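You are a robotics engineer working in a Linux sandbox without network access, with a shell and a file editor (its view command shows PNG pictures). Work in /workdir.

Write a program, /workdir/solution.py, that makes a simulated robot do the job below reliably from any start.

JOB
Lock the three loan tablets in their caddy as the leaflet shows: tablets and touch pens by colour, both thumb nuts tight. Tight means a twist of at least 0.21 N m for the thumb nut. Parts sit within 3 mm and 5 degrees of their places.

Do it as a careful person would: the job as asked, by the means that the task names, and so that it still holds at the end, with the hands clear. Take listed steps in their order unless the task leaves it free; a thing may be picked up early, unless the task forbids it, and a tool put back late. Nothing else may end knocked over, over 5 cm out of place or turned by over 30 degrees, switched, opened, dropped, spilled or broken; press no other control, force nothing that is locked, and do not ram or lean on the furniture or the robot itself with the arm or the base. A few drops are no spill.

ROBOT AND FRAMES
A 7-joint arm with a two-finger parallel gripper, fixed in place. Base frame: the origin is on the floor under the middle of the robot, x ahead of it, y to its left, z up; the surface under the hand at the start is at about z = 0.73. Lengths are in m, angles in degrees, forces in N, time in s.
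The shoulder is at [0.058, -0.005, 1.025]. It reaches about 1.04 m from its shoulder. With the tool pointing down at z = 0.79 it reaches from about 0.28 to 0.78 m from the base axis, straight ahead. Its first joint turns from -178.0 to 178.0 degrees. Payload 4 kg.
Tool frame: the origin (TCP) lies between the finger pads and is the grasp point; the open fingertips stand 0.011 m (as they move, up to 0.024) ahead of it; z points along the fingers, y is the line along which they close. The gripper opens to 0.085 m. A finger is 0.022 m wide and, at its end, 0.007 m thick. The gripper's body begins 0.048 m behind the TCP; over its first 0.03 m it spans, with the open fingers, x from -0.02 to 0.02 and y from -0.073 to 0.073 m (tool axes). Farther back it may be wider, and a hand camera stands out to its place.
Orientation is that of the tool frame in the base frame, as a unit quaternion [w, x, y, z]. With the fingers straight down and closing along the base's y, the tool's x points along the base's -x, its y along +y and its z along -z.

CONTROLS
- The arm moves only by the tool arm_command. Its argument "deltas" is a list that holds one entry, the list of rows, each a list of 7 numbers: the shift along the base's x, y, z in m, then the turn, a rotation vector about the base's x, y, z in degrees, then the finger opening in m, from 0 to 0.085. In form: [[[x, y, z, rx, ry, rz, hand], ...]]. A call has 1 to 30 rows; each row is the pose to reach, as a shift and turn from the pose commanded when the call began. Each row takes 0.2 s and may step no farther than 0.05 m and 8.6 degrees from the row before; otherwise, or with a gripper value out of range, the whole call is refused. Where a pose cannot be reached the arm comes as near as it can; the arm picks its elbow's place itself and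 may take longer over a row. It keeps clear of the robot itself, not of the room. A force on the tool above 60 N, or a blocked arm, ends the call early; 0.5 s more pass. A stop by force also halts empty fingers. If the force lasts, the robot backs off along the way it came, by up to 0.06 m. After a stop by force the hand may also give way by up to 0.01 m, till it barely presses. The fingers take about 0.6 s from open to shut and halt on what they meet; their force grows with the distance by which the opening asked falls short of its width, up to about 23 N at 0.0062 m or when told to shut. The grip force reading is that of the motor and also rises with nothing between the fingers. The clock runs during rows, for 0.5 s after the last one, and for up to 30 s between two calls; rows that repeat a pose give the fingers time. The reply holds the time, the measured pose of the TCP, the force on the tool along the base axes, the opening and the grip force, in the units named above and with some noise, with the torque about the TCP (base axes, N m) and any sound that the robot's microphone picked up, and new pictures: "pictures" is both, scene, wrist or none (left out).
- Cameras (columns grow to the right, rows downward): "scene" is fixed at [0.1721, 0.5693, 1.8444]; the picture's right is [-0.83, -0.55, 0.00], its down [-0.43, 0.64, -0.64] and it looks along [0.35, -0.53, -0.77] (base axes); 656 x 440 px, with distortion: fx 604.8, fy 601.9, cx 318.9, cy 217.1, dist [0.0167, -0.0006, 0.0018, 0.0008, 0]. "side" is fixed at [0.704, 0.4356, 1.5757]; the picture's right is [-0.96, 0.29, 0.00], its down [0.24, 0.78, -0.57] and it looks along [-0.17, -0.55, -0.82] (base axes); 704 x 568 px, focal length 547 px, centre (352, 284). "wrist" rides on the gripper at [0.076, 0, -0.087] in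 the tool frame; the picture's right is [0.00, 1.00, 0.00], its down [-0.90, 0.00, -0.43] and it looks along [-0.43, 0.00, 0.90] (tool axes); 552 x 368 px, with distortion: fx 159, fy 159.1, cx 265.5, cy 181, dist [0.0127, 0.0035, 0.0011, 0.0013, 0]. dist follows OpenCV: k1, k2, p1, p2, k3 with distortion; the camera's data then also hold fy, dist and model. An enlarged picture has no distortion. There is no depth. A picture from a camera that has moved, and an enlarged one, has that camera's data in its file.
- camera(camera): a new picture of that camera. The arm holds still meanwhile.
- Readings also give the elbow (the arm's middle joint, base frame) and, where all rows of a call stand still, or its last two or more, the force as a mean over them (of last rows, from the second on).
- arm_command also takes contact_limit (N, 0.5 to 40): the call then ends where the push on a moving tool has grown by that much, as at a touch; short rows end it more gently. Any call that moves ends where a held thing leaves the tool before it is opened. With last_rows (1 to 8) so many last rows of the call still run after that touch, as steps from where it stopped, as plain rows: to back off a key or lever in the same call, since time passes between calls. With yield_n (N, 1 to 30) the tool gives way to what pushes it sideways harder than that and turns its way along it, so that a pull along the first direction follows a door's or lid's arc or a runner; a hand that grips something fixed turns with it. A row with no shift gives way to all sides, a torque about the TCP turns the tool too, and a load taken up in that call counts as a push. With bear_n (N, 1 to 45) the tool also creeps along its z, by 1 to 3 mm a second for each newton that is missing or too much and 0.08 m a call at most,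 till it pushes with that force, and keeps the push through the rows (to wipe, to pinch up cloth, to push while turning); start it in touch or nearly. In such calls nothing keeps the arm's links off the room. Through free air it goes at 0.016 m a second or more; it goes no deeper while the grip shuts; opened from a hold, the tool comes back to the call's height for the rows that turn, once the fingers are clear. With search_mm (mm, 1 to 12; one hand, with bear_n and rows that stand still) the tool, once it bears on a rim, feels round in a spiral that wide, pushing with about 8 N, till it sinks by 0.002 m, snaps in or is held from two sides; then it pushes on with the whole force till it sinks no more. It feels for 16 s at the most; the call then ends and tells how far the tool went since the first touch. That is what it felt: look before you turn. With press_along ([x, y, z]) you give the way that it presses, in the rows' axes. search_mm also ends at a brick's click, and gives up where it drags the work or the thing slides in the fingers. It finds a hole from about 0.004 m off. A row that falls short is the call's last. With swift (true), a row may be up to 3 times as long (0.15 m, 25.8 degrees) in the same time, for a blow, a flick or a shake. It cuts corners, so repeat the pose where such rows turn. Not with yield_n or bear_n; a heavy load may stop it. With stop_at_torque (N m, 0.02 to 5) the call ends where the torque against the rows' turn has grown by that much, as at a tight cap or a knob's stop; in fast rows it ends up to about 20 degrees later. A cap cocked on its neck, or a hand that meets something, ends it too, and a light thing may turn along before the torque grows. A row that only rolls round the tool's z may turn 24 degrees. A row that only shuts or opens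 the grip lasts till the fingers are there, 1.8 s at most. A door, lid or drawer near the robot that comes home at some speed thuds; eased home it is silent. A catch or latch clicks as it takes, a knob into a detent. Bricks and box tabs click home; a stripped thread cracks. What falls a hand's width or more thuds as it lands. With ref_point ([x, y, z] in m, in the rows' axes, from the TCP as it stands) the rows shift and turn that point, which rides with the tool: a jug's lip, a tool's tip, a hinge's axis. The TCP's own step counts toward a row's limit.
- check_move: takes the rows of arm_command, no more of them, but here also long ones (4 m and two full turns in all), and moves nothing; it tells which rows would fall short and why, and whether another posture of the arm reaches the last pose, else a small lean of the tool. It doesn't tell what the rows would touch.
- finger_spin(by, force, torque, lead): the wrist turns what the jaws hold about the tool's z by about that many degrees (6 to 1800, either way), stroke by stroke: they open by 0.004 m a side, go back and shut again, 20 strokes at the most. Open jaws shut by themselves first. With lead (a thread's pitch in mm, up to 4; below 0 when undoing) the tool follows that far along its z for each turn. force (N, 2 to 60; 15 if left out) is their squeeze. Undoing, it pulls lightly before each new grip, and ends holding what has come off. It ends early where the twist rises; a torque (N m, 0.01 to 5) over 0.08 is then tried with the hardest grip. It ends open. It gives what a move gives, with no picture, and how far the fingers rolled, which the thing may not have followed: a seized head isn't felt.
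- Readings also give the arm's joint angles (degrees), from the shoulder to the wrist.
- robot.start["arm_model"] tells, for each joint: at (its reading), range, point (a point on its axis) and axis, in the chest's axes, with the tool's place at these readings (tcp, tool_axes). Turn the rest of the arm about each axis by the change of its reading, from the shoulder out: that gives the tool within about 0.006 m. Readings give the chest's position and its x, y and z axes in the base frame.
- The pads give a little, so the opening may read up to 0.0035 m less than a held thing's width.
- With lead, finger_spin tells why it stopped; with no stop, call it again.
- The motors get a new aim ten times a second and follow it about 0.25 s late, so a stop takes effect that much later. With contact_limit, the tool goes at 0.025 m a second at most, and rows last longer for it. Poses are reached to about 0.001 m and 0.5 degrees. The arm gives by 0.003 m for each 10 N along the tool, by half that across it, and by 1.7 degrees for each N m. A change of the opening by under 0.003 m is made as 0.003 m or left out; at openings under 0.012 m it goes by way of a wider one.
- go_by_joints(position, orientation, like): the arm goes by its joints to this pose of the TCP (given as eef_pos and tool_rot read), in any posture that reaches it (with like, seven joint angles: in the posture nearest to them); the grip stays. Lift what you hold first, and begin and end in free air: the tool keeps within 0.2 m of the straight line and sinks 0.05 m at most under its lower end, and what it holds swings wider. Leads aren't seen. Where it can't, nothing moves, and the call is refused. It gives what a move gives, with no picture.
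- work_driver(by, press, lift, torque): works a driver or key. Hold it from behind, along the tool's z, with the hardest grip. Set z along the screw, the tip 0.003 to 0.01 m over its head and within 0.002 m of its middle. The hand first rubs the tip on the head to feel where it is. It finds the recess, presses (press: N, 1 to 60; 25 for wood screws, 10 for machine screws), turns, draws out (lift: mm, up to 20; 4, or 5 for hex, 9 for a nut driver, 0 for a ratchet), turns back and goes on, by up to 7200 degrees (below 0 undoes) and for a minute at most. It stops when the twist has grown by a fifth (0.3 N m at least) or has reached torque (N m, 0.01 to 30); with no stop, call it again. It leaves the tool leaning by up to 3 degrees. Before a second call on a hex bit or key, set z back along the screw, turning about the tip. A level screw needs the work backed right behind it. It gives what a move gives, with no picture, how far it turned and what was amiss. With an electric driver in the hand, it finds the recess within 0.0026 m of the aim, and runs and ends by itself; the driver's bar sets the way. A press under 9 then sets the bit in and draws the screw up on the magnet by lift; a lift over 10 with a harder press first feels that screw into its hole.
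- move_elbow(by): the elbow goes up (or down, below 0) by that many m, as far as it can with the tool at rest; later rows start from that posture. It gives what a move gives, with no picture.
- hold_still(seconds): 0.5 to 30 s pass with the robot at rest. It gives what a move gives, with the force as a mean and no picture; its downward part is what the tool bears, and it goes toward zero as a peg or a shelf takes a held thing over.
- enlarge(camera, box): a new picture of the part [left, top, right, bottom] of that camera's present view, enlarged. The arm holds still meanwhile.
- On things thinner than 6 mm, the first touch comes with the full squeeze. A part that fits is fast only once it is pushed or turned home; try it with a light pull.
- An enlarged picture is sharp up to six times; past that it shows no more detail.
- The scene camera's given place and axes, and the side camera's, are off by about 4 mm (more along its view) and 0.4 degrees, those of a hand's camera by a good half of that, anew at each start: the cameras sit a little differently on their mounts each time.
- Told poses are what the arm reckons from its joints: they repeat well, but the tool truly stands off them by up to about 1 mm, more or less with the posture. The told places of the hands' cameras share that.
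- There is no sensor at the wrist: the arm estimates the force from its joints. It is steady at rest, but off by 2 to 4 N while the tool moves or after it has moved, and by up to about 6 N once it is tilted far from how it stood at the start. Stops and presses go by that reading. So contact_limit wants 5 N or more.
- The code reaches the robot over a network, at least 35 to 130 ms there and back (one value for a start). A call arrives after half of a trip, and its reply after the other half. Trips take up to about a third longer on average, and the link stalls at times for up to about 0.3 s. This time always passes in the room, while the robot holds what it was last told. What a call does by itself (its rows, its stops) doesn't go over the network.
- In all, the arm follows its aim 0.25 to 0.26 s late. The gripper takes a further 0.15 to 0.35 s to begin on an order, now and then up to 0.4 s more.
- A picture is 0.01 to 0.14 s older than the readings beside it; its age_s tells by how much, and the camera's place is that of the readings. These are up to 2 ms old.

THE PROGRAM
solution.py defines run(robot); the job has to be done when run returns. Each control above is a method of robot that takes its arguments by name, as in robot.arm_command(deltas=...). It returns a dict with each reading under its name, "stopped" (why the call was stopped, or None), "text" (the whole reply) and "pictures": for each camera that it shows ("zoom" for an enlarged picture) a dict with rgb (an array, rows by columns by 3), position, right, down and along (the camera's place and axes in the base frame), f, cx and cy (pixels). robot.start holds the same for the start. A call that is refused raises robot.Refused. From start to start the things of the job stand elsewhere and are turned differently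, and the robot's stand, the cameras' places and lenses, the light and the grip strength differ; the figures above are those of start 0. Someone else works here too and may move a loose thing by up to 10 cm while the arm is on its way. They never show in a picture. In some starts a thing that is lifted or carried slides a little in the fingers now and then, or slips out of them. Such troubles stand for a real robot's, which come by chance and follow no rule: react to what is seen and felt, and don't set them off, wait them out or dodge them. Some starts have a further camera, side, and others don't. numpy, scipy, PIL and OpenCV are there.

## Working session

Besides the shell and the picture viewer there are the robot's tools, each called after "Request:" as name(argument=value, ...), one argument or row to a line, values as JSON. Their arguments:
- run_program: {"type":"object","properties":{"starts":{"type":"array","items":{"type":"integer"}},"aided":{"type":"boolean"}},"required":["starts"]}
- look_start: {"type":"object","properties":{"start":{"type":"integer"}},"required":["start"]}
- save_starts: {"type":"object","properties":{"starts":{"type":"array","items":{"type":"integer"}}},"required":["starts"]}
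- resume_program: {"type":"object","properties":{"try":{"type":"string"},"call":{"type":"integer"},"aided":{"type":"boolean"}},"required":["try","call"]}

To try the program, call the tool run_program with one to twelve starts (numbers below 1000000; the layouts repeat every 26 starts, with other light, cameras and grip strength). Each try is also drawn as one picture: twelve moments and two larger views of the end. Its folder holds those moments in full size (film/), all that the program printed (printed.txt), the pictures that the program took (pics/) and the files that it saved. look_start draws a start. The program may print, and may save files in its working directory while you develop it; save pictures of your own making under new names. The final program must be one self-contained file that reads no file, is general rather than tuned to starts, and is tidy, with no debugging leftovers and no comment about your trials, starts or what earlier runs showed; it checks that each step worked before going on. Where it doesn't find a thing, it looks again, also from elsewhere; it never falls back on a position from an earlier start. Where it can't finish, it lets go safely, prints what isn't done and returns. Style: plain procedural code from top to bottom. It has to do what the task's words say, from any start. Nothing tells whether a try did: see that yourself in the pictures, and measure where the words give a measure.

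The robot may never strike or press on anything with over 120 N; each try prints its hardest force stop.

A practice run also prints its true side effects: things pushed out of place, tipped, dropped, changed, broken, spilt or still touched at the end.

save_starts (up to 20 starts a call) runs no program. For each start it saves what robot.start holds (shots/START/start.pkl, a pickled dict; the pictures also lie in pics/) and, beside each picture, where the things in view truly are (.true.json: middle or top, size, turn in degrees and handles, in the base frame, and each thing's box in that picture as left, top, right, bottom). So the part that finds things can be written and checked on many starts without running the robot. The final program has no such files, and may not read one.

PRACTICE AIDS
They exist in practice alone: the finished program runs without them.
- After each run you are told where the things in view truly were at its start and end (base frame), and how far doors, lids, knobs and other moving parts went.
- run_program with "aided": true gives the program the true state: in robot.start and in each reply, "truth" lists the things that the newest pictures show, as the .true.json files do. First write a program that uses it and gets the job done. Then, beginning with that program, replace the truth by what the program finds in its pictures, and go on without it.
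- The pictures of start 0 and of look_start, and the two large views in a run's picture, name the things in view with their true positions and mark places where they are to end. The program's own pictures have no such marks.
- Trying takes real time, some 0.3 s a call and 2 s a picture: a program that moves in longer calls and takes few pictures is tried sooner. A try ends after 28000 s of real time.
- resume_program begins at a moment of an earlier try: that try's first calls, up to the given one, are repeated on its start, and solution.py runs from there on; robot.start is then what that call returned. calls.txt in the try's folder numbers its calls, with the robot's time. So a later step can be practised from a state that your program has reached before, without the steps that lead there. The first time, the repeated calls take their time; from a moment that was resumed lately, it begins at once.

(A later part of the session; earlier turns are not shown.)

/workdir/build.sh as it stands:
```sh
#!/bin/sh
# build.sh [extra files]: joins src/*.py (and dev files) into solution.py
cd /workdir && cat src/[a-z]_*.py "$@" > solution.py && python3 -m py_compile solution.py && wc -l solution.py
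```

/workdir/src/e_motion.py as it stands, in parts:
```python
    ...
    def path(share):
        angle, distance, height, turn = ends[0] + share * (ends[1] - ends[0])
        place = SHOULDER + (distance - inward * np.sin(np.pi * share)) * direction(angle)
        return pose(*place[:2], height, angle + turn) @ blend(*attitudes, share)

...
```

Request:
run_program(
  starts=[320,321,322,323,324,325,326,327,328,329,330,331],
)

```text
start 320: the program ran to its end; ended at 1775 s after 702 calls; force stops 0; side effects: none; picture: runs/089_start320/film.png
truly, at the start (base frame, m): caddy base middle [0.649, -0.213, 0.815], turned -86.0 degrees; loan tablet middle [0.655, 0.083, 0.803], turned -90.0 degrees; loan tablet middle [0.655, 0.115, 0.803], turned -90.0 degrees; loan tablet middle [0.655, 0.148, 0.803], turned -90.0 degrees; divider middle [0.655, 0.18, 0.776], turned -90.0 degrees; divider middle [0.655, 0.207, 0.776], turned -90.0 degrees; divider middle [0.655, 0.234, 0.776], turned -90.0 degrees; divider middle [0.655, 0.261, 0.776], turned -90.0 degrees; touch pen middle [0.68, 0.32, 0.789], turned -90.0 degrees; touch pen middle [0.72, 0.32, 0.789], turned -90.0 degrees; touch pen middle [0.76, 0.32, 0.789], turned -90.0 degrees; lock bar middle [0.627, -0.049, 0.736], turned -6.0 degrees; spacer sleeve middle [0.452, 0.151, 0.748], turned -150.0 degrees; spacer sleeve middle [0.549, 0.311, 0.748], turned -166.0 degrees; thumb nut middle [0.538, 0.037, 0.737], turned 14.0 degrees; thumb nut middle [0.59, 0.031, 0.737], turned -87.0 degrees
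truly, at the end (base frame, m): caddy base middle [0.649, -0.213, 0.815], turned -86.0 degrees; loan tablet middle [0.664, -0.212, 0.805], turned -86.0 degrees; loan tablet middle [0.667, -0.252, 0.805], turned -86.0 degrees; loan tablet middle [0.66, -0.172, 0.805], turned -86.0 degrees; divider middle [0.662, -0.192, 0.778], turned -86.0 degrees; divider middle [0.664, -0.232, 0.778], turned -86.0 degrees; divider middle [0.658, -0.152, 0.778], turned -86.0 degrees; divider middle [0.667, -0.272, 0.778], turned -86.0 degrees; touch pen middle [0.538, -0.262, 0.791], turned -116.0 degrees; touch pen middle [0.532, -0.181, 0.791], turned -133.0 degrees; touch pen middle [0.535, -0.221, 0.791], turned -116.0 degrees; lock bar middle [0.663, -0.213, 0.882], turned -86.0 degrees; spacer sleeve middle [0.657, -0.124, 0.858], turned -167.0 degrees; spacer sleeve middle [0.669, -0.3, 0.858], turned 134.0 degrees; thumb nut middle [0.657, -0.125, 0.895], turned -21.0 degrees; thumb nut middle [0.669, -0.3, 0.895], turned -77.0 degrees
thumb nut: the arm was stopped on its way (stopped in row 8: the held thing left the tool; the commanded pose is now the measured one)
Done: the tablets are locked in their caddy.

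start 321: the program ran to its end; ended at 1738 s after 698 calls; force stops 0; side effects: none; picture: runs/089_start321/film.png
truly, at the start (base frame, m): caddy base middle [0.649, -0.155, 0.815], turned -92.0 degrees; loan tablet middle [0.655, 0.133, 0.803], turned -90.0 degrees; loan tablet middle [0.655, 0.165, 0.803], turned -90.0 degrees; loan tablet middle [0.655, 0.198, 0.803], turned -90.0 degrees; divider middle [0.655, 0.23, 0.776], turned -90.0 degrees; divider middle [0.655, 0.257, 0.776], turned -90.0 degrees; divider middle [0.655, 0.284, 0.776], turned -90.0 degrees; divider middle [0.655, 0.311, 0.776], turned -90.0 degrees; touch pen middle [0.68, 0.37, 0.789], turned -90.0 degrees; touch pen middle [0.72, 0.37, 0.789], turned -90.0 degrees; touch pen middle [0.76, 0.37, 0.789], turned -90.0 degrees; lock bar middle [0.632, 0.019, 0.736], turned 0.0 degrees; spacer sleeve middle [0.609, 0.338, 0.748], turned 140.0 degrees; spacer sleeve middle [0.457, 0.168, 0.748], turned -69.0 degrees; thumb nut middle [0.465, -0.013, 0.737], turned 20.0 degrees; thumb nut middle [0.516, 0.071, 0.737], turned -84.0 degrees
truly, at the end (base frame, m): caddy base middle [0.649, -0.155, 0.815], turned -92.0 degrees; loan tablet middle [0.663, -0.155, 0.805], turned -92.0 degrees; loan tablet middle [0.662, -0.195, 0.805], turned -92.0 degrees; loan tablet middle [0.665, -0.115, 0.805], turned -92.0 degrees; divider middle [0.664, -0.135, 0.778], turned -92.0 degrees; divider middle [0.662, -0.175, 0.778], turned -92.0 degrees; divider middle [0.665, -0.095, 0.778], turned -92.0 degrees; divider middle [0.661, -0.215, 0.778], turned -92.0 degrees; touch pen middle [0.534, -0.191, 0.791], turned -121.0 degrees; touch pen middle [0.536, -0.111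, 0.791], turned -137.0 degrees; touch pen middle [0.535, -0.151, 0.791], turned -122.0 degrees; lock bar middle [0.663, -0.156, 0.882], turned -92.0 degrees; spacer sleeve middle [0.66, -0.243, 0.858], turned -147.0 degrees; spacer sleeve middle [0.666, -0.067, 0.858], turned -102.0 degrees; thumb nut middle [0.66, -0.243, 0.895], turned 7.0 degrees; thumb nut middle [0.666, -0.067, 0.895], turned -99.0 degrees
Done: the tablets are locked in their caddy.

start 322: the program ran to its end; ended at 1789 s after 699 calls; force stops 0; side effects: none; picture: runs/089_start322/film.png
truly, at the start (base frame, m): caddy base middle [0.68, 0.25, 0.815], turned -66.0 degrees; loan tablet middle [0.511, 0.486, 0.803], turned -45.0 degrees; loan tablet middle [0.488, 0.509, 0.803], turned -45.0 degrees; loan tablet middle [0.465, 0.532, 0.803], turned -45.0 degrees; divider middle [0.442, 0.555, 0.776], turned -45.0 degrees; divider middle [0.423, 0.574, 0.776], turned -45.0 degrees; divider middle [0.404, 0.593, 0.776], turned -45.0 degrees; divider middle [0.385, 0.612, 0.776], turned -45.0 degrees; touch pen middle [0.361, 0.672, 0.789], turned -45.0 degrees; touch pen middle [0.389, 0.7, 0.789], turned -45.0 degrees; touch pen middle [0.417, 0.728, 0.789], turned -45.0 degrees; lock bar middle [0.585, 0.416, 0.736], turned 47.0 degrees; spacer sleeve middle [0.356, 0.399, 0.748], turned -151.0 degrees; spacer sleeve middle [0.328, 0.446, 0.748], turned 137.0 degrees; thumb nut middle [0.39, 0.244, 0.737], turned 142.0 degrees; thumb nut middle [0.514, 0.426, 0.737], turned 55.0 degrees
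truly, at the end (base frame, m): caddy base middle [0.679, 0.25, 0.815], turned -66.0 degrees; loan tablet middle [0.692, 0.256, 0.805], turned -66.0 degrees; loan tablet middle [0.708, 0.219, 0.805], turned -66.0 degrees; loan tablet middle [0.675, 0.292, 0.805], turned -66.0 degrees; divider middle [0.683, 0.274, 0.778], turned -66.0 degrees; divider middle [0.7, 0.237, 0.778], turned -66.0 degrees; divider middle [0.667, 0.31, 0.778], turned -66.0 degrees; divider middle [0.716, 0.2, 0.778], turned -66.0 degrees; touch pen middle [0.592, 0.166, 0.791], turned -80.0 degrees; touch pen middle [0.559, 0.239, 0.791], turned -81.0 degrees; touch pen middle [0.575, 0.202, 0.791], turned -65.0 degrees; lock bar middle [0.692, 0.256, 0.882], turned -66.0 degrees; spacer sleeve middle [0.656, 0.336, 0.858], turned 176.0 degrees; spacer sleeve middle [0.728, 0.175, 0.858], turned 85.0 degrees; thumb nut middle [0.656, 0.336, 0.895], turned 134.0 degrees; thumb nut middle [0.728, 0.175, 0.895], turned -44.0 degrees
Done: the tablets are locked in their caddy.

start 323: the program ran to its end; ended at 1795 s after 705 calls; force stops 0; side effects: none; picture: runs/089_start323/film.png
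truly, at the start (base frame, m): caddy base middle [0.557, -0.118, 0.815], turned -97.0 degrees; loan tablet middle [0.605, 0.183, 0.803], turned -90.0 degrees; loan tablet middle [0.605, 0.215, 0.803], turned -90.0 degrees; loan tablet middle [0.605, 0.248, 0.803], turned -90.0 degrees; divider middle [0.605, 0.28, 0.776], turned -90.0 degrees; divider middle [0.605, 0.307, 0.776], turned -90.0 degrees; divider middle [0.605, 0.334, 0.776], turned -90.0 degrees; divider middle [0.605, 0.361, 0.776], turned -90.0 degrees; touch pen middle [0.63, 0.42, 0.789], turned -90.0 degrees; touch pen middle [0.67, 0.42, 0.789], turned -90.0 degrees; touch pen middle [0.71, 0.42, 0.789], turned -90.0 degrees; lock bar middle [0.537, 0.037, 0.736], turned 3.0 degrees; spacer sleeve middle [0.365, -0.049, 0.748], turned -28.0 degrees; spacer sleeve middle [0.441, 0.336, 0.748], turned -55.0 degrees; thumb nut middle [0.357, 0.034, 0.737], turned -124.0 degrees; thumb nut middle [0.673, 0.058, 0.737], turned 5.0 degrees
truly, at the end (base frame, m): caddy base middle [0.558, -0.118, 0.815], turned -97.0 degrees; loan tablet middle [0.572, -0.12, 0.805], turned -97.0 degrees; loan tablet middle [0.566, -0.16, 0.805], turned -97.0 degrees; loan tablet middle [0.576, -0.081, 0.805], turned -97.0 degrees; divider middle [0.574, -0.1, 0.778], turned -97.0 degrees; divider middle [0.569, -0.14, 0.778], turned -98.0 degrees; divider middle [0.579, -0.06, 0.778], turned -97.0 degrees; divider middle [0.564, -0.18, 0.778], turned -97.0 degrees; touch pen middle [0.44, -0.144, 0.791], turned -128.0 degrees; touch pen middle [0.451, -0.064, 0.791], turned -128.0 degrees; touch pen middle [0.446, -0.103, 0.791], turned -128.0 degrees; lock bar middle [0.572, -0.12, 0.882], turned -98.0 degrees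; spacer sleeve middle [0.561, -0.207, 0.858], turned -86.0 degrees; spacer sleeve middle [0.583, -0.033, 0.858], turned -110.0 degrees; thumb nut middle [0.583, -0.033, 0.895], turned -109.0 degrees; thumb nut middle [0.56, -0.207, 0.895], turned -15.0 degrees
thumb nut: it is no longer where it was
Done: the tablets are locked in their caddy.

start 324: the program ran to its end; ended at 1976 s after 826 calls; force stops 0; side effects: none; picture: runs/089_start324/film.png
truly, at the start (base frame, m): caddy base middle [0.529, -0.148, 0.815], turned -92.0 degrees; loan tablet middle [0.605, 0.133, 0.803], turned -90.0 degrees; loan tablet middle [0.605, 0.165, 0.803], turned -90.0 degrees; loan tablet middle [0.605, 0.198, 0.803], turned -90.0 degrees; divider middle [0.605, 0.23, 0.776], turned -90.0 degrees; divider middle [0.605, 0.257, 0.776], turned -90.0 degrees; divider middle [0.605, 0.284, 0.776], turned -90.0 degrees; divider middle [0.605, 0.311, 0.776], turned -90.0 degrees; touch pen middle [0.63, 0.37, 0.789], turned -90.0 degrees; touch pen middle [0.67, 0.37, 0.789], turned -90.0 degrees; touch pen middle [0.71, 0.37, 0.789], turned -90.0 degrees; lock bar middle [0.527, 0.004, 0.736], turned -2.0 degrees; spacer sleeve middle [0.416, 0.306, 0.748], turned 99.0 degrees; spacer sleeve middle [0.724, 0.011, 0.748], turned -133.0 degrees; thumb nut middle [0.352, -0.005, 0.737], turned -142.0 degrees; thumb nut middle [0.576, 0.074, 0.737], turned 155.0 degrees
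truly, at the end (base frame, m): caddy base middle [0.531, -0.148, 0.815], turned -92.0 degrees; loan tablet middle [0.545, -0.148, 0.805], turned -92.0 degrees; loan tablet middle [0.544, -0.188, 0.805], turned -92.0 degrees; loan tablet middle [0.546, -0.108, 0.805], turned -92.0 degrees; divider middle [0.546, -0.128, 0.778], turned -92.0 degrees; divider middle [0.544, -0.168, 0.778], turned -92.0 degrees; divider middle [0.547, -0.088, 0.778], turned -92.0 degrees; divider middle [0.543, -0.208, 0.778], turned -92.0 degrees; touch pen middle [0.416, -0.183, 0.791], turned -122.0 degrees; touch pen middle [0.419, -0.104, 0.791], turned -137.0 degrees; touch pen middle [0.418, -0.143, 0.791], turned -123.0 degrees; lock bar middle [0.545, -0.149, 0.882], turned -92.0 degrees; spacer sleeve middle [0.542, -0.237, 0.858], turned 22.0 degrees; spacer sleeve middle [0.548, -0.06, 0.858], turned -135.0 degrees; thumb nut middle [0.548, -0.06, 0.895], turned -137.0 degrees; thumb nut middle [0.542, -0.236, 0.895], turned 111.0 degrees
pink tablet: the arm was stopped on its way (stopped in row 8: the held thing left the tool; the commanded pose is now the measured one)
Done: the tablets are locked in their caddy.

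start 325: the program ran to its end; ended at 2213 s after 899 calls; force stops 0; side effects: none; picture: runs/089_start325/film.png
truly, at the start (base frame, m): caddy base middle [0.656, -0.109, 0.815], turned -91.0 degrees; loan tablet middle [0.655, 0.183, 0.803], turned -90.0 degrees; loan tablet middle [0.655, 0.215, 0.803], turned -90.0 degrees; loan tablet middle [0.655, 0.248, 0.803], turned -90.0 degrees; divider middle [0.655, 0.28, 0.776], turned -90.0 degrees; divider middle [0.655, 0.307, 0.776], turned -90.0 degrees; divider middle [0.655, 0.334, 0.776], turned -90.0 degrees; divider middle [0.655, 0.361, 0.776], turned -90.0 degrees; touch pen middle [0.68, 0.42, 0.789], turned -90.0 degrees; touch pen middle [0.72, 0.42, 0.789], turned -90.0 degrees; touch pen middle [0.76, 0.42, 0.789], turned -90.0 degrees; lock bar middle [0.703, 0.034, 0.736], turned 2.0 degrees; spacer sleeve middle [0.605, 0.416, 0.748], turned 63.0 degrees; spacer sleeve middle [0.614, 0.127, 0.748], turned -135.0 degrees; thumb nut middle [0.529, 0.126, 0.737], turned 39.0 degrees; thumb nut middle [0.536, 0.068, 0.737], turned -92.0 degrees
truly, at the end (base frame, m): caddy base middle [0.657, -0.109, 0.815], turned -91.0 degrees; loan tablet middle [0.67, -0.109, 0.805], turned -91.0 degrees; loan tablet middle [0.67, -0.149, 0.805], turned -91.0 degrees; loan tablet middle [0.671, -0.07, 0.805], turned -91.0 degrees; divider middle [0.671, -0.089, 0.778], turned -91.0 degrees; divider middle [0.67, -0.129, 0.778], turned -91.0 degrees; divider middle [0.671, -0.049, 0.778], turned -91.0 degrees; divider middle [0.67, -0.17, 0.778], turned -91.0 degrees; touch pen middle [0.543, -0.147, 0.791], turned -121.0 degrees; touch pen middle [0.543, -0.068, 0.791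], turned -122.0 degrees; touch pen middle [0.543, -0.108, 0.791], turned -34.0 degrees; lock bar middle [0.671, -0.109, 0.882], turned -91.0 degrees; spacer sleeve middle [0.672, -0.021, 0.858], turned 29.0 degrees; spacer sleeve middle [0.669, -0.197, 0.858], turned -171.0 degrees; thumb nut middle [0.669, -0.197, 0.895], turned 11.0 degrees; thumb nut middle [0.672, -0.021, 0.895], turned -101.0 degrees
pink tablet: the arm was stopped on its way (stopped in row 6: the held thing left the tool; the commanded pose is now the measured one)
teal touch pen: the arm was stopped on its way (stopped in row 15: the held thing left the tool; the commanded pose is now the measured one)
teal touch pen: the camera cannot be brought over the place
teal touch pen: the camera cannot be brought over the place
teal touch pen: the camera cannot be brought over the place
teal touch pen: the camera cannot be brought over the place
teal touch pen: the camera cannot be brought over the place
teal touch pen: the camera cannot be brought over the place
teal touch pen: the camera cannot be brought over the place
teal touch pen: the camera cannot be brought over the place
teal touch pen: the camera cannot be brought over the place
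teal touch pen: the camera cannot be brought over the place
teal touch pen: the camera cannot be brought over the place
Done: the tablets are locked in their caddy.

start 326: the program ran to its end; ended at 2231 s after 902 calls; force stops 0; side effects: none; picture: runs/089_start326/film.png
truly, at the start (base frame, m): caddy base middle [0.619, -0.227, 0.815], turned -85.0 degrees; loan tablet middle [0.605, 0.083, 0.803], turned -90.0 degrees; loan tablet middle [0.605, 0.115, 0.803], turned -90.0 degrees; loan tablet middle [0.605, 0.148, 0.803], turned -90.0 degrees; divider middle [0.605, 0.18, 0.776], turned -90.0 degrees; divider middle [0.605, 0.207, 0.776], turned -90.0 degrees; divider middle [0.605, 0.234, 0.776], turned -90.0 degrees; divider middle [0.605, 0.261, 0.776], turned -90.0 degrees; touch pen middle [0.63, 0.32, 0.789], turned -90.0 degrees; touch pen middle [0.67, 0.32, 0.789], turned -90.0 degrees; touch pen middle [0.71, 0.32, 0.789], turned -90.0 degrees; lock bar middle [0.347, -0.109, 0.736], turned -105.0 degrees; spacer sleeve middle [0.46, 0.092, 0.748], turned 105.0 degrees; spacer sleeve middle [0.76, 0.302, 0.748], turned -162.0 degrees; thumb nut middle [0.431, -0.007, 0.737], turned 101.0 degrees; thumb nut middle [0.615, -0.001, 0.737], turned 102.0 degrees
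truly, at the end (base frame, m): caddy base middle [0.612, -0.203, 0.815], turned -89.0 degrees; loan tablet middle [0.626, -0.202, 0.805], turned -88.0 degrees; loan tablet middle [0.627, -0.239, 0.805], turned -89.0 degrees; loan tablet middle [0.624, -0.162, 0.805], turned -88.0 degrees; divider middle [0.625, -0.182, 0.778], turned -88.0 degrees; divider middle [0.626, -0.222, 0.778], turned -88.0 degrees; divider middle [0.624, -0.142, 0.778], turned -88.0 degrees; divider middle [0.627, -0.263, 0.778], turned -88.0 degrees; touch pen middle [0.499, -0.245, 0.791], turned -119.0 degrees; touch pen middle [0.497, -0.165, 0.791], turned -134.0 degrees; touch pen middle [0.498, -0.205, 0.791], turned -120.0 degrees; lock bar middle [0.626, -0.202, 0.882], turned -89.0 degrees; spacer sleeve middle [0.628, -0.29, 0.858], turned 8.0 degrees; spacer sleeve middle [0.624, -0.114, 0.858], turned 14.0 degrees; thumb nut middle [0.624, -0.114, 0.895], turned 91.0 degrees; thumb nut middle [0.628, -0.29, 0.895], turned 78.0 degrees
sleeve: the arm was stopped on its way (stopped in row 8: the held thing left the tool; the commanded pose is now the measured one)
sleeve: the arm was stopped on its way (stopped in row 25: the held thing left the tool; the commanded pose is now the measured one)
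thumb nut: the hand was stopped as it turned (stopped in row 22: the held thing left the tool; the commanded pose is now the measured one)
Done: the tablets are locked in their caddy.

start 327: the program ran to its end; ended at 1794 s after 692 calls; force stops 0; side effects: none; picture: runs/089_start327/film.png
truly, at the start (base frame, m): caddy base middle [0.525, -0.494, 0.815], turned -99.0 degrees; loan tablet middle [0.605, -0.217, 0.803], turned -90.0 degrees; loan tablet middle [0.605, -0.185, 0.803], turned -90.0 degrees; loan tablet middle [0.605, -0.152, 0.803], turned -90.0 degrees; divider middle [0.605, -0.12, 0.776], turned -90.0 degrees; divider middle [0.605, -0.093, 0.776], turned -90.0 degrees; divider middle [0.605, -0.066, 0.776], turned -90.0 degrees; divider middle [0.605, -0.039, 0.776], turned -90.0 degrees; touch pen middle [0.63, 0.02, 0.789], turned -90.0 degrees; touch pen middle [0.67, 0.02, 0.789], turned -90.0 degrees; touch pen middle [0.71, 0.02, 0.789], turned -90.0 degrees; lock bar middle [0.459, -0.325, 0.736], turned 5.0 degrees; spacer sleeve middle [0.858, 0.036, 0.748], turned -175.0 degrees; spacer sleeve middle [0.36, -0.156, 0.748], turned 80.0 degrees; thumb nut middle [0.421, -0.237, 0.737], turned -68.0 degrees; thumb nut middle [0.62, -0.312, 0.737], turned -21.0 degrees
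truly, at the end (base frame, m): caddy base middle [0.526, -0.494, 0.815], turned -99.0 degrees; loan tablet middle [0.539, -0.496, 0.805], turned -99.0 degrees; loan tablet middle [0.533, -0.535, 0.805], turned -99.0 degrees; loan tablet middle [0.546, -0.457, 0.805], turned -99.0 degrees; divider middle [0.543, -0.476, 0.778], turned -99.0 degrees; divider middle [0.536, -0.516, 0.778], turned -99.0 degrees; divider middle [0.549, -0.437, 0.778], turned -99.0 degrees; divider middle [0.529, -0.555, 0.778], turned -99.0 degrees; touch pen middle [0.407, -0.514, 0.791], turned -100.0 degrees; touch pen middle [0.42, -0.436, 0.791], turned -114.0 degrees; touch pen middle [0.414, -0.475, 0.791], turned -99.0 degrees; lock bar middle [0.54, -0.496, 0.882], turned -99.0 degrees; spacer sleeve middle [0.554, -0.41, 0.858], turned 129.0 degrees; spacer sleeve middle [0.525, -0.583, 0.858], turned -78.0 degrees; thumb nut middle [0.554, -0.409, 0.895], turned -78.0 degrees; thumb nut middle [0.525, -0.583, 0.895], turned -40.0 degrees
Done: the tablets are locked in their caddy.

start 328: the program ran to its end; ended at 1772 s after 681 calls; force stops 0; side effects: none; picture: runs/089_start328/film.png
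truly, at the start (base frame, m): caddy base middle [0.586, -0.032, 0.815], turned -79.0 degrees; loan tablet middle [0.605, 0.233, 0.803], turned -90.0 degrees; loan tablet middle [0.605, 0.265, 0.803], turned -90.0 degrees; loan tablet middle [0.605, 0.298, 0.803], turned -90.0 degrees; divider middle [0.605, 0.33, 0.776], turned -90.0 degrees; divider middle [0.605, 0.357, 0.776], turned -90.0 degrees; divider middle [0.605, 0.384, 0.776], turned -90.0 degrees; divider middle [0.605, 0.411, 0.776], turned -90.0 degrees; touch pen middle [0.63, 0.47, 0.789], turned -90.0 degrees; touch pen middle [0.67, 0.47, 0.789], turned -90.0 degrees; touch pen middle [0.71, 0.47, 0.789], turned -90.0 degrees; lock bar middle [0.607, 0.155, 0.736], turned -2.0 degrees; spacer sleeve middle [0.362, 0.32, 0.748], turned -59.0 degrees; spacer sleeve middle [0.595, 0.447, 0.748], turned 127.0 degrees; thumb nut middle [0.426, 0.226, 0.737], turned 112.0 degrees; thumb nut middle [0.395, 0.157, 0.737], turned -88.0 degrees
truly, at the end (base frame, m): caddy base middle [0.587, -0.031, 0.815], turned -79.0 degrees; loan tablet middle [0.6, -0.028, 0.805], turned -79.0 degrees; loan tablet middle [0.608, -0.068, 0.805], turned -79.0 degrees; loan tablet middle [0.593, 0.01, 0.805], turned -79.0 degrees; divider middle [0.596, -0.009, 0.778], turned -79.0 degrees; divider middle [0.604, -0.048, 0.778], turned -79.0 degrees; divider middle [0.588, 0.03, 0.778], turned -79.0 degrees; divider middle [0.612, -0.088, 0.778], turned -79.0 degrees; touch pen middle [0.483, -0.092, 0.791], turned -123.0 degrees; touch pen middle [0.467, -0.014, 0.791], turned -138.0 degrees; touch pen middle [0.474, -0.053, 0.791], turned -93.0 degrees; lock bar middle [0.601, -0.029, 0.882], turned -79.0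 degrees; spacer sleeve middle [0.583, 0.058, 0.858], turned -102.0 degrees; spacer sleeve middle [0.617, -0.115, 0.858], turned 13.0 degrees; thumb nut middle [0.583, 0.058, 0.895], turned 86.0 degrees; thumb nut middle [0.618, -0.115, 0.895], turned -131.0 degrees
thumb nut: it is no longer where it was
Done: the tablets are locked in their caddy.

start 329: the program ran to its end; ended at 1909 s after 734 calls; force stops 0; side effects: none; picture: runs/089_start329/film.png
truly, at the start (base frame, m): caddy base middle [0.685, -0.126, 0.815], turned -90.0 degrees; loan tablet middle [0.655, 0.133, 0.803], turned -90.0 degrees; loan tablet middle [0.655, 0.165, 0.803], turned -90.0 degrees; loan tablet middle [0.655, 0.198, 0.803], turned -90.0 degrees; divider middle [0.655, 0.23, 0.776], turned -90.0 degrees; divider middle [0.655, 0.257, 0.776], turned -90.0 degrees; divider middle [0.655, 0.284, 0.776], turned -90.0 degrees; divider middle [0.655, 0.311, 0.776], turned -90.0 degrees; touch pen middle [0.68, 0.37, 0.789], turned -90.0 degrees; touch pen middle [0.72, 0.37, 0.789], turned -90.0 degrees; touch pen middle [0.76, 0.37, 0.789], turned -90.0 degrees; lock bar middle [0.393, -0.067, 0.736], turned -113.0 degrees; spacer sleeve middle [0.427, 0.286, 0.748], turned -51.0 degrees; spacer sleeve middle [0.576, 0.361, 0.748], turned -63.0 degrees; thumb nut middle [0.557, 0.015, 0.737], turned -100.0 degrees; thumb nut middle [0.684, 0.078, 0.737], turned -6.0 degrees
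truly, at the end (base frame, m): caddy base middle [0.684, -0.126, 0.815], turned -90.0 degrees; loan tablet middle [0.698, -0.126, 0.805], turned -90.0 degrees; loan tablet middle [0.697, -0.166, 0.805], turned -90.0 degrees; loan tablet middle [0.698, -0.086, 0.805], turned -90.0 degrees; divider middle [0.698, -0.106, 0.778], turned -90.0 degrees; divider middle [0.698, -0.146, 0.778], turned -90.0 degrees; divider middle [0.698, -0.066, 0.778], turned -90.0 degrees; divider middle [0.697, -0.186, 0.778], turned -90.0 degrees; touch pen middle [0.57, -0.166, 0.791], turned -120.0 degrees; touch pen middle [0.57, -0.087, 0.791], turned -135.0 degrees; touch pen middle [0.569, -0.126, 0.791], turned -120.0 degrees; lock bar middle [0.697, -0.126, 0.882], turned 90.0 degrees; spacer sleeve middle [0.698, -0.038, 0.858], turned -101.0 degrees; spacer sleeve middle [0.698, -0.214, 0.858], turned -108.0 degrees; thumb nut middle [0.698, -0.214, 0.895], turned -111.0 degrees; thumb nut middle [0.697, -0.038, 0.895], turned -49.0 degrees
yellow tablet: it does not go into its slot
Done: the tablets are locked in their caddy.

start 330: the program ran to its end; ended at 1993 s after 851 calls; force stops 0; side effects: none; picture: runs/089_start330/film.png
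truly, at the start (base frame, m): caddy base middle [0.267, -0.657, 0.815], turned -130.0 degrees; loan tablet middle [0.487, -0.44, 0.803], turned -135.0 degrees; loan tablet middle [0.51, -0.417, 0.803], turned -135.0 degrees; loan tablet middle [0.532, -0.394, 0.803], turned -135.0 degrees; divider middle [0.555, -0.371, 0.776], turned -135.0 degrees; divider middle [0.574, -0.352, 0.776], turned -135.0 degrees; divider middle [0.594, -0.333, 0.776], turned -135.0 degrees; divider middle [0.613, -0.314, 0.776], turned -135.0 degrees; touch pen middle [0.672, -0.29, 0.789], turned -135.0 degrees; touch pen middle [0.7, -0.318, 0.789], turned -135.0 degrees; touch pen middle [0.728, -0.346, 0.789], turned -135.0 degrees; lock bar middle [0.332, -0.502, 0.736], turned -50.0 degrees; spacer sleeve middle [0.675, -0.476, 0.748], turned 174.0 degrees; spacer sleeve middle [0.768, -0.484, 0.748], turned -100.0 degrees; thumb nut middle [0.218, -0.335, 0.737], turned -102.0 degrees; thumb nut middle [0.445, -0.528, 0.737], turned -124.0 degrees
truly, at the end (base frame, m): caddy base middle [0.267, -0.656, 0.815], turned -131.0 degrees; loan tablet middle [0.278, -0.666, 0.805], turned -131.0 degrees; loan tablet middle [0.251, -0.696, 0.805], turned -131.0 degrees; loan tablet middle [0.304, -0.634, 0.805], turned -131.0 degrees; divider middle [0.291, -0.65, 0.778], turned -131.0 degrees; divider middle [0.264, -0.68, 0.778], turned -131.0 degrees; divider middle [0.317, -0.62, 0.778], turned -131.0 degrees; divider middle [0.238, -0.71, 0.778], turned -131.0 degrees; touch pen middle [0.155, -0.61, 0.791], turned -146.0 degrees; touch pen middle [0.208, -0.551, 0.791], turned -161.0 degrees; touch pen middle [0.182, -0.581, 0.791], turned -146.0 degrees; lock bar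 middle [0.278, -0.665, 0.882], turned -131.0 degrees; spacer sleeve middle [0.22, -0.73, 0.858], turned 147.0 degrees; spacer sleeve middle [0.336, -0.599, 0.858], turned -64.0 degrees; thumb nut middle [0.335, -0.599, 0.895], turned -111.0 degrees; thumb nut middle [0.219, -0.731, 0.895], turned 118.0 degrees
Done: the tablets are locked in their caddy.

start 331: the program ran to its end; ended at 2135 s after 886 calls; force stops 0; side effects: none; picture: runs/089_start331/film.png
truly, at the start (base frame, m): caddy base middle [0.629, -0.184, 0.815], turned -90.0 degrees; loan tablet middle [0.655, 0.133, 0.803], turned -90.0 degrees; loan tablet middle [0.655, 0.165, 0.803], turned -90.0 degrees; loan tablet middle [0.655, 0.198, 0.803], turned -90.0 degrees; divider middle [0.655, 0.23, 0.776], turned -90.0 degrees; divider middle [0.655, 0.257, 0.776], turned -90.0 degrees; divider middle [0.655, 0.284, 0.776], turned -90.0 degrees; divider middle [0.655, 0.311, 0.776], turned -90.0 degrees; touch pen middle [0.68, 0.37, 0.789], turned -90.0 degrees; touch pen middle [0.72, 0.37, 0.789], turned -90.0 degrees; touch pen middle [0.76, 0.37, 0.789], turned -90.0 degrees; lock bar middle [0.683, -0.012, 0.736], turned -169.0 degrees; spacer sleeve middle [0.573, 0.073, 0.748], turned 163.0 degrees; spacer sleeve middle [0.413, 0.128, 0.748], turned -74.0 degrees; thumb nut middle [0.485, -0.033, 0.737], turned -138.0 degrees; thumb nut middle [0.504, 0.04, 0.737], turned -71.0 degrees
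truly, at the end (base frame, m): caddy base middle [0.629, -0.185, 0.815], turned -90.0 degrees; loan tablet middle [0.643, -0.186, 0.805], turned -90.0 degrees; loan tablet middle [0.642, -0.225, 0.805], turned -90.0 degrees; loan tablet middle [0.643, -0.146, 0.805], turned -90.0 degrees; divider middle [0.643, -0.165, 0.778], turned -90.0 degrees; divider middle [0.642, -0.205, 0.778], turned -90.0 degrees; divider middle [0.643, -0.125, 0.778], turned -90.0 degrees; divider middle [0.642, -0.245, 0.778], turned -90.0 degrees; touch pen middle [0.515, -0.224, 0.791], turned -122.0 degrees; touch pen middle [0.515, -0.145, 0.791], turned -137.0 degrees; touch pen middle [0.515, -0.184, 0.791], turned -121.0 degrees; lock bar middle [0.643, -0.185, 0.882], turned 89.0 degrees; spacer sleeve middle [0.642, -0.274, 0.858], turned 118.0 degrees; spacer sleeve middle [0.644, -0.097, 0.858], turned -83.0 degrees; thumb nut middle [0.642, -0.273, 0.895], turned 81.0 degrees; thumb nut middle [0.643, -0.097, 0.895], turned -96.0 degrees
thumb nut: the post is no longer where it was
thumb nut: it did not come up between the fingers
Done: the tablets are locked in their caddy.
```

View /workdir/runs/089_start326/film.png

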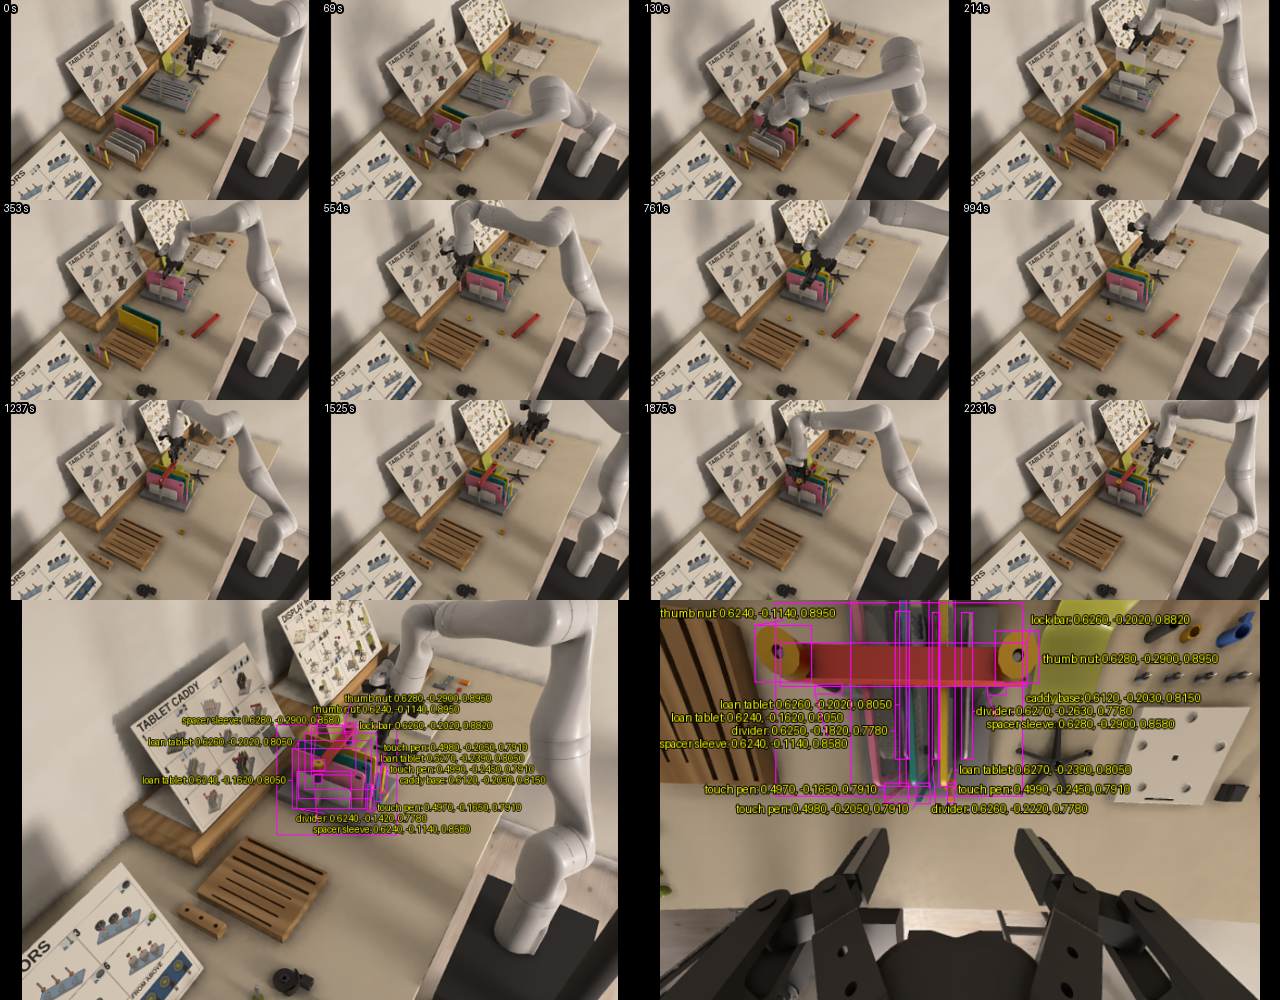

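```bash
cd /workdir; cat > tp.py <<'EOF'
import cv2, glob, numpy as np, os, sys
run, a, b = sys.argv[1], int(sys.argv[2]), int(sys.argv[3]); cols = int(sys.argv[4]) if len(sys.argv) > 4 else 5
fs = sorted(glob.glob('/workdir/runs/%s/pics/*_zoom.png' % run), key=lambda f: int(os.path.basename(f).split('_')[0]))
fs = [f for f in fs if a <= int(os.path.basename(f).split('_')[0]) <= b]
w = 1400 // cols; ims = []
for f in fs:
    im = cv2.resize(cv2.imread(f), (w, w * 2 // 3), interpolation=cv2.INTER_AREA); cv2.putText(im, os.path.basename(f).split('_')[0], (5, 20), 0, 0.7, (0, 255, 255), 2); ims.append(im)
while len(ims) % cols: ims.append(ims[0] * 0)
cv2.imwrite('/workdir/pics/tp.png', np.vstack([np.hstack(ims[i:i + cols]) for i in range(0, len(ims), cols)]))
EOF
ls runs/089_start326/pics/*.png | xargs -n1 basename | sed 's/_zoom.png//' | sort -n | tr '\n' ' '
```

```text
000_scene.png 000_side.png 000_wrist.png 001_wrist.png 006 009 011 014 017 020 022 025 027 031 044 057 058 062 066 077 089 090 093 096 106 118 119 121 125 134 145 146 149 152 161 172 173 176 179 188 199 200 202 205 214 227 229 240 241 245 248 258 268 269 272 275 285 295 296 299 302 312 321 322 324 325 327 328 331 332 335 337 339 342 346 349 351 353 355 357 361 377 379 381 383 386 389 398 410 411 414 417 436 438 439 441 443 446 448 450 452 454 456 459 467 479 480 482 485 493 505 506 508 511 519 635 637 639 641 642 644 646 648 650 653 750 751 753 756 764 958 959 961 962 964 965 967 968 
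```

```bash
cd /workdir && python3 tp.py 089_start326 505 760 5; sed -n '470,640p' runs/089_start326/calls.txt | awk '{printf "%s:%.0f%s ", $1, $2, ($4=="arm_command"?"":substr($4,1,2))}'
```

```text
470:1181 471:1186 472:1188 473:1192 474:1197 475:1198 476:1203 477:1208 478:1210 479:1214 480:1219 481:1221 482:1225 483:1230 484:1232 485:1237 486:1241 487:1243 488:1248 489:1252 490:1254 491:1259 492:1264 493:1265 494:1270 495:1275 496:1277 497:1281 498:1286 499:1288 500:1292 501:1297 502:1299 503:1304 504:1308 505:1310 506:1315 507:1319 508:1321 509:1326 510:1331 511:1332 512:1337 513:1342 514:1343 515:1348 516:1353 517:1354 518:1359 519:1364 520:1366 521:1370 522:1375 523:1377 524:1382 525:1386 526:1388 527:1393 528:1398 529:1399 530:1404 531:1408 532:1410 533:1415 534:1420 535:1421 536:1426 537:1431 538:1433 539:1437 540:1442 541:1444 542:1448 543:1453 544:1455 545:1460 546:1464 547:1466 548:1471 549:1475 550:1477 551:1482 552:1487 553:1488 554:1490 555:1491 556:1492 557:1493 558:1494 559:1496 560:1498 561:1500 562:1501 563:1502 564:1504 565:1509 566:1510 567:1513 568:1515 569:1517 570:1518 571:1519 572:1520 573:1522 574:1525go 575:1530 576:1530en 577:1532 578:1533en 579:1536 580:1536en 581:1538 582:1538en 583:1538en 584:1541 585:1541en 586:1544 587:1544en 588:1548 589:1548en 590:1551 591:1551en 592:1554 593:1556 594:1556en 595:1558 596:1560 597:1562 598:1566 599:1568 600:1573 601:1577 602:1579 603:1580 604:1582 605:1583 606:1584 607:1585 608:1586 609:1588 610:1589 611:1590 612:1592 613:1593 614:1595 615:1598 616:1600 617:1601 618:1602 619:1603 620:1605 621:1606 622:1607 623:1608 624:1610 625:1611 626:1612 627:1613 628:1616 629:1618 630:1620 631:1621 632:1623 633:1624 634:1625 635:1626 636:1628 637:1629 638:1630 639:1632 640:1633 
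```

View /workdir/pics/tp.png

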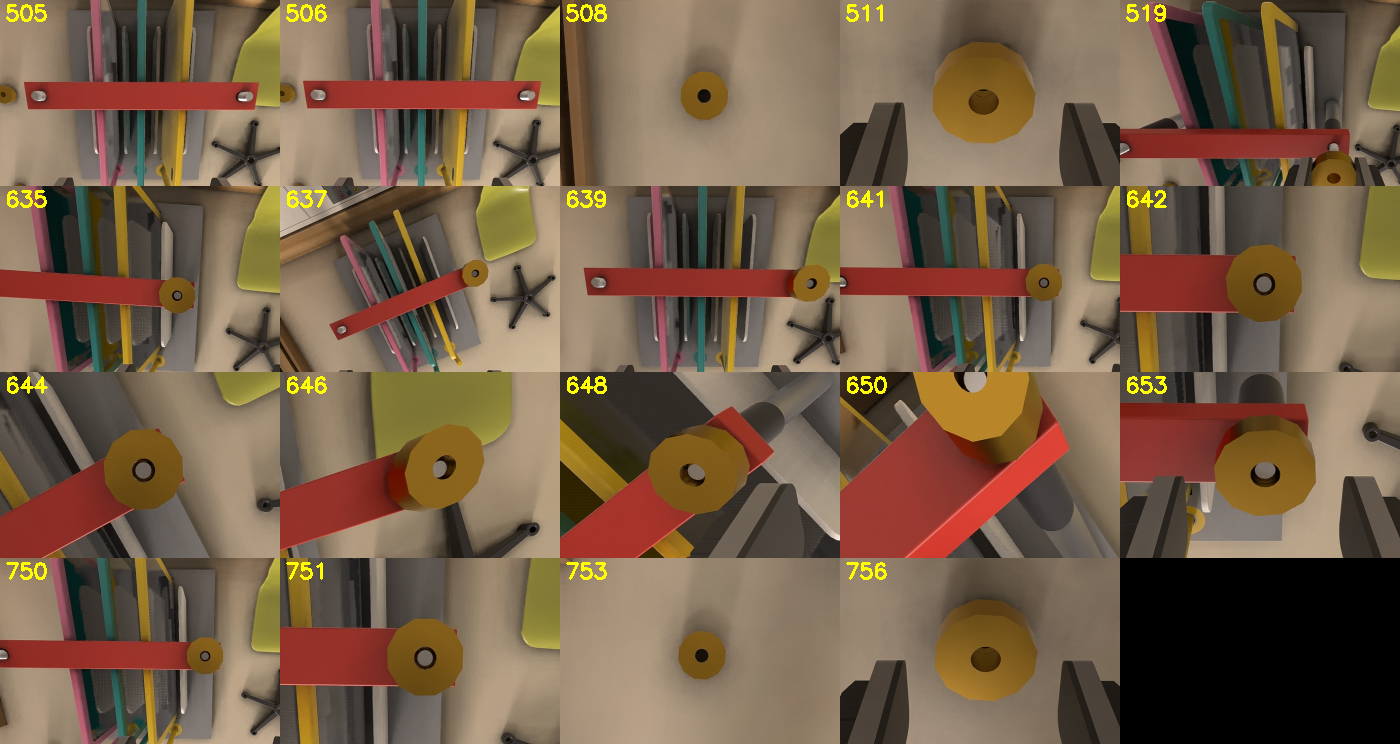

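```bash
cd /workdir && sh build.sh dev.py
```

```text
2248 solution.py
```

Request:
run_program(
  starts=[325,326,329,331],
  aided=true,
)

```text
start 325: the program ran to its end; ended at 2242 s after 874 calls; force stops 0; side effects: none; picture: runs/090_start325/film.png
truly, at the start (base frame, m): caddy base middle [0.656, -0.109, 0.815], turned -91.0 degrees; loan tablet middle [0.655, 0.183, 0.803], turned -90.0 degrees; loan tablet middle [0.655, 0.215, 0.803], turned -90.0 degrees; loan tablet middle [0.655, 0.248, 0.803], turned -90.0 degrees; divider middle [0.655, 0.28, 0.776], turned -90.0 degrees; divider middle [0.655, 0.307, 0.776], turned -90.0 degrees; divider middle [0.655, 0.334, 0.776], turned -90.0 degrees; divider middle [0.655, 0.361, 0.776], turned -90.0 degrees; touch pen middle [0.68, 0.42, 0.789], turned -90.0 degrees; touch pen middle [0.72, 0.42, 0.789], turned -90.0 degrees; touch pen middle [0.76, 0.42, 0.789], turned -90.0 degrees; lock bar middle [0.703, 0.034, 0.736], turned 2.0 degrees; spacer sleeve middle [0.605, 0.416, 0.748], turned 63.0 degrees; spacer sleeve middle [0.614, 0.127, 0.748], turned -135.0 degrees; thumb nut middle [0.529, 0.126, 0.737], turned 39.0 degrees; thumb nut middle [0.536, 0.068, 0.737], turned -92.0 degrees
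truly, at the end (base frame, m): caddy base middle [0.657, -0.109, 0.815], turned -91.0 degrees; loan tablet middle [0.671, -0.11, 0.805], turned -91.0 degrees; loan tablet middle [0.671, -0.149, 0.805], turned -91.0 degrees; loan tablet middle [0.672, -0.069, 0.805], turned -91.0 degrees; divider middle [0.671, -0.09, 0.778], turned -91.0 degrees; divider middle [0.671, -0.129, 0.778], turned -91.0 degrees; divider middle [0.672, -0.049, 0.778], turned -91.0 degrees; divider middle [0.67, -0.17, 0.778], turned -91.0 degrees; touch pen middle [0.543, -0.147, 0.791], turned -123.0 degrees; touch pen middle [0.544, -0.068, 0.791], turned -122.0 degrees; touch pen middle [0.544, -0.107, 0.791], turned -106.0 degrees; lock bar middle [0.671, -0.11, 0.882], turned -91.0 degrees; spacer sleeve middle [0.67, -0.197, 0.858], turned 8.0 degrees; spacer sleeve middle [0.672, -0.022, 0.858], turned -80.0 degrees; thumb nut middle [0.67, -0.197, 0.895], turned 13.0 degrees; thumb nut middle [0.672, -0.021, 0.895], turned 108.0 degrees
sleeve: the arm was stopped on its way (stopped in row 9: the held thing left the tool; the commanded pose is now the measured one)
thumb nut: the arm was stopped on its way (stopped in row 8: the held thing left the tool; the commanded pose is now the measured one)
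Done: the tablets are locked in their caddy.

start 326: the program ran to its end; ended at 2675 s after 1050 calls; force stops 0; side effects: model sleeve was pushed out of place; picture: runs/090_start326/film.png
truly, at the start (base frame, m): caddy base middle [0.619, -0.227, 0.815], turned -85.0 degrees; loan tablet middle [0.605, 0.083, 0.803], turned -90.0 degrees; loan tablet middle [0.605, 0.115, 0.803], turned -90.0 degrees; loan tablet middle [0.605, 0.148, 0.803], turned -90.0 degrees; divider middle [0.605, 0.18, 0.776], turned -90.0 degrees; divider middle [0.605, 0.207, 0.776], turned -90.0 degrees; divider middle [0.605, 0.234, 0.776], turned -90.0 degrees; divider middle [0.605, 0.261, 0.776], turned -90.0 degrees; touch pen middle [0.63, 0.32, 0.789], turned -90.0 degrees; touch pen middle [0.67, 0.32, 0.789], turned -90.0 degrees; touch pen middle [0.71, 0.32, 0.789], turned -90.0 degrees; lock bar middle [0.347, -0.109, 0.736], turned -105.0 degrees; spacer sleeve middle [0.46, 0.092, 0.748], turned 105.0 degrees; spacer sleeve middle [0.76, 0.302, 0.748], turned -162.0 degrees; thumb nut middle [0.431, -0.007, 0.737], turned 101.0 degrees; thumb nut middle [0.615, -0.001, 0.737], turned 102.0 degrees
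truly, at the end (base frame, m): caddy base middle [0.617, -0.227, 0.815], turned -85.0 degrees; loan tablet middle [0.63, -0.226, 0.805], turned -85.0 degrees; loan tablet middle [0.635, -0.265, 0.805], turned -85.0 degrees; loan tablet middle [0.628, -0.186, 0.805], turned -85.0 degrees; divider middle [0.633, -0.246, 0.778], turned -85.0 degrees; divider middle [0.626, -0.166, 0.778], turned -85.0 degrees; divider middle [0.636, -0.286, 0.778], turned -85.0 degrees; touch pen middle [0.506, -0.276, 0.791], turned -115.0 degrees; touch pen middle [0.5, -0.197, 0.791], turned -130.0 degrees; touch pen middle [0.503, -0.236, 0.791], turned -115.0 degrees; lock bar middle [0.347, -0.109, 0.736], turned -105.0 degrees; spacer sleeve middle [0.639, -0.314, 0.858], turned 64.0 degrees; spacer sleeve middle [0.761, 0.212, 0.738], turned -175.0 degrees; thumb nut middle [0.431, -0.007, 0.737], turned 101.0 degrees; thumb nut middle [0.615, -0.001, 0.737], turned 102.0 degrees
sleeve: the arm was stopped on its way (stopped in row 11: the held thing left the tool; the commanded pose is now the measured one)
sleeve: it was not found
sleeve: it was not found
Stopped at sleeve: it was not found.
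Not done: sleeve, lock bar, thumb nut, thumb nut

start 329: the program ran to its end; ended at 1789 s after 688 calls; force stops 0; side effects: none; picture: runs/090_start329/film.png
truly, at the start (base frame, m): caddy base middle [0.685, -0.126, 0.815], turned -90.0 degrees; loan tablet middle [0.655, 0.133, 0.803], turned -90.0 degrees; loan tablet middle [0.655, 0.165, 0.803], turned -90.0 degrees; loan tablet middle [0.655, 0.198, 0.803], turned -90.0 degrees; divider middle [0.655, 0.23, 0.776], turned -90.0 degrees; divider middle [0.655, 0.257, 0.776], turned -90.0 degrees; divider middle [0.655, 0.284, 0.776], turned -90.0 degrees; divider middle [0.655, 0.311, 0.776], turned -90.0 degrees; touch pen middle [0.68, 0.37, 0.789], turned -90.0 degrees; touch pen middle [0.72, 0.37, 0.789], turned -90.0 degrees; touch pen middle [0.76, 0.37, 0.789], turned -90.0 degrees; lock bar middle [0.393, -0.067, 0.736], turned -113.0 degrees; spacer sleeve middle [0.427, 0.286, 0.748], turned -51.0 degrees; spacer sleeve middle [0.576, 0.361, 0.748], turned -63.0 degrees; thumb nut middle [0.557, 0.015, 0.737], turned -100.0 degrees; thumb nut middle [0.684, 0.078, 0.737], turned -6.0 degrees
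truly, at the end (base frame, m): caddy base middle [0.687, -0.126, 0.815], turned -90.0 degrees; loan tablet middle [0.701, -0.127, 0.805], turned -90.0 degrees; loan tablet middle [0.7, -0.166, 0.805], turned -90.0 degrees; loan tablet middle [0.7, -0.086, 0.805], turned -90.0 degrees; divider middle [0.701, -0.106, 0.778], turned -90.0 degrees; divider middle [0.701, -0.146, 0.778], turned -90.0 degrees; divider middle [0.701, -0.066, 0.778], turned -90.0 degrees; divider middle [0.701, -0.186, 0.778], turned -90.0 degrees; touch pen middle [0.573, -0.166, 0.791], turned -120.0 degrees; touch pen middle [0.573, -0.086, 0.791], turned -137.0 degrees; touch pen middle [0.573, -0.126, 0.791], turned -120.0 degrees; lock bar middle [0.701, -0.126, 0.882], turned 90.0 degrees; spacer sleeve middle [0.701, -0.214, 0.858], turned -112.0 degrees; spacer sleeve middle [0.701, -0.038, 0.858], turned -93.0 degrees; thumb nut middle [0.701, -0.214, 0.895], turned -117.0 degrees; thumb nut middle [0.701, -0.038, 0.895], turned -47.0 degrees
thumb nut: it is no longer where it was
Done: the tablets are locked in their caddy.

start 331: the program ran to its end; ended at 1953 s after 789 calls; force stops 0; side effects: none; picture: runs/090_start331/film.png
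truly, at the start (base frame, m): caddy base middle [0.629, -0.184, 0.815], turned -90.0 degrees; loan tablet middle [0.655, 0.133, 0.803], turned -90.0 degrees; loan tablet middle [0.655, 0.165, 0.803], turned -90.0 degrees; loan tablet middle [0.655, 0.198, 0.803], turned -90.0 degrees; divider middle [0.655, 0.23, 0.776], turned -90.0 degrees; divider middle [0.655, 0.257, 0.776], turned -90.0 degrees; divider middle [0.655, 0.284, 0.776], turned -90.0 degrees; divider middle [0.655, 0.311, 0.776], turned -90.0 degrees; touch pen middle [0.68, 0.37, 0.789], turned -90.0 degrees; touch pen middle [0.72, 0.37, 0.789], turned -90.0 degrees; touch pen middle [0.76, 0.37, 0.789], turned -90.0 degrees; lock bar middle [0.683, -0.012, 0.736], turned -169.0 degrees; spacer sleeve middle [0.573, 0.073, 0.748], turned 163.0 degrees; spacer sleeve middle [0.413, 0.128, 0.748], turned -74.0 degrees; thumb nut middle [0.485, -0.033, 0.737], turned -138.0 degrees; thumb nut middle [0.504, 0.04, 0.737], turned -71.0 degrees
truly, at the end (base frame, m): caddy base middle [0.63, -0.184, 0.815], turned -90.0 degrees; loan tablet middle [0.644, -0.184, 0.805], turned -90.0 degrees; loan tablet middle [0.643, -0.224, 0.805], turned -90.0 degrees; loan tablet middle [0.643, -0.144, 0.805], turned -90.0 degrees; divider middle [0.643, -0.164, 0.778], turned -90.0 degrees; divider middle [0.643, -0.204, 0.778], turned -90.0 degrees; divider middle [0.644, -0.124, 0.778], turned -90.0 degrees; divider middle [0.643, -0.244, 0.778], turned -90.0 degrees; touch pen middle [0.516, -0.223, 0.791], turned -121.0 degrees; touch pen middle [0.516, -0.143, 0.791], turned -136.0 degrees; touch pen middle [0.516, -0.183, 0.791], turned -121.0 degrees; lock bar middle [0.644, -0.184, 0.882], turned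 89.0 degrees; spacer sleeve middle [0.643, -0.272, 0.858], turned 123.0 degrees; spacer sleeve middle [0.644, -0.096, 0.858], turned -85.0 degrees; thumb nut middle [0.644, -0.096, 0.895], turned -152.0 degrees; thumb nut middle [0.643, -0.272, 0.895], turned 135.0 degrees
thumb nut: the arm was stopped on its way (stopped in row 6: the held thing left the tool; the commanded pose is now the measured one)
Done: the tablets are locked in their caddy.
```

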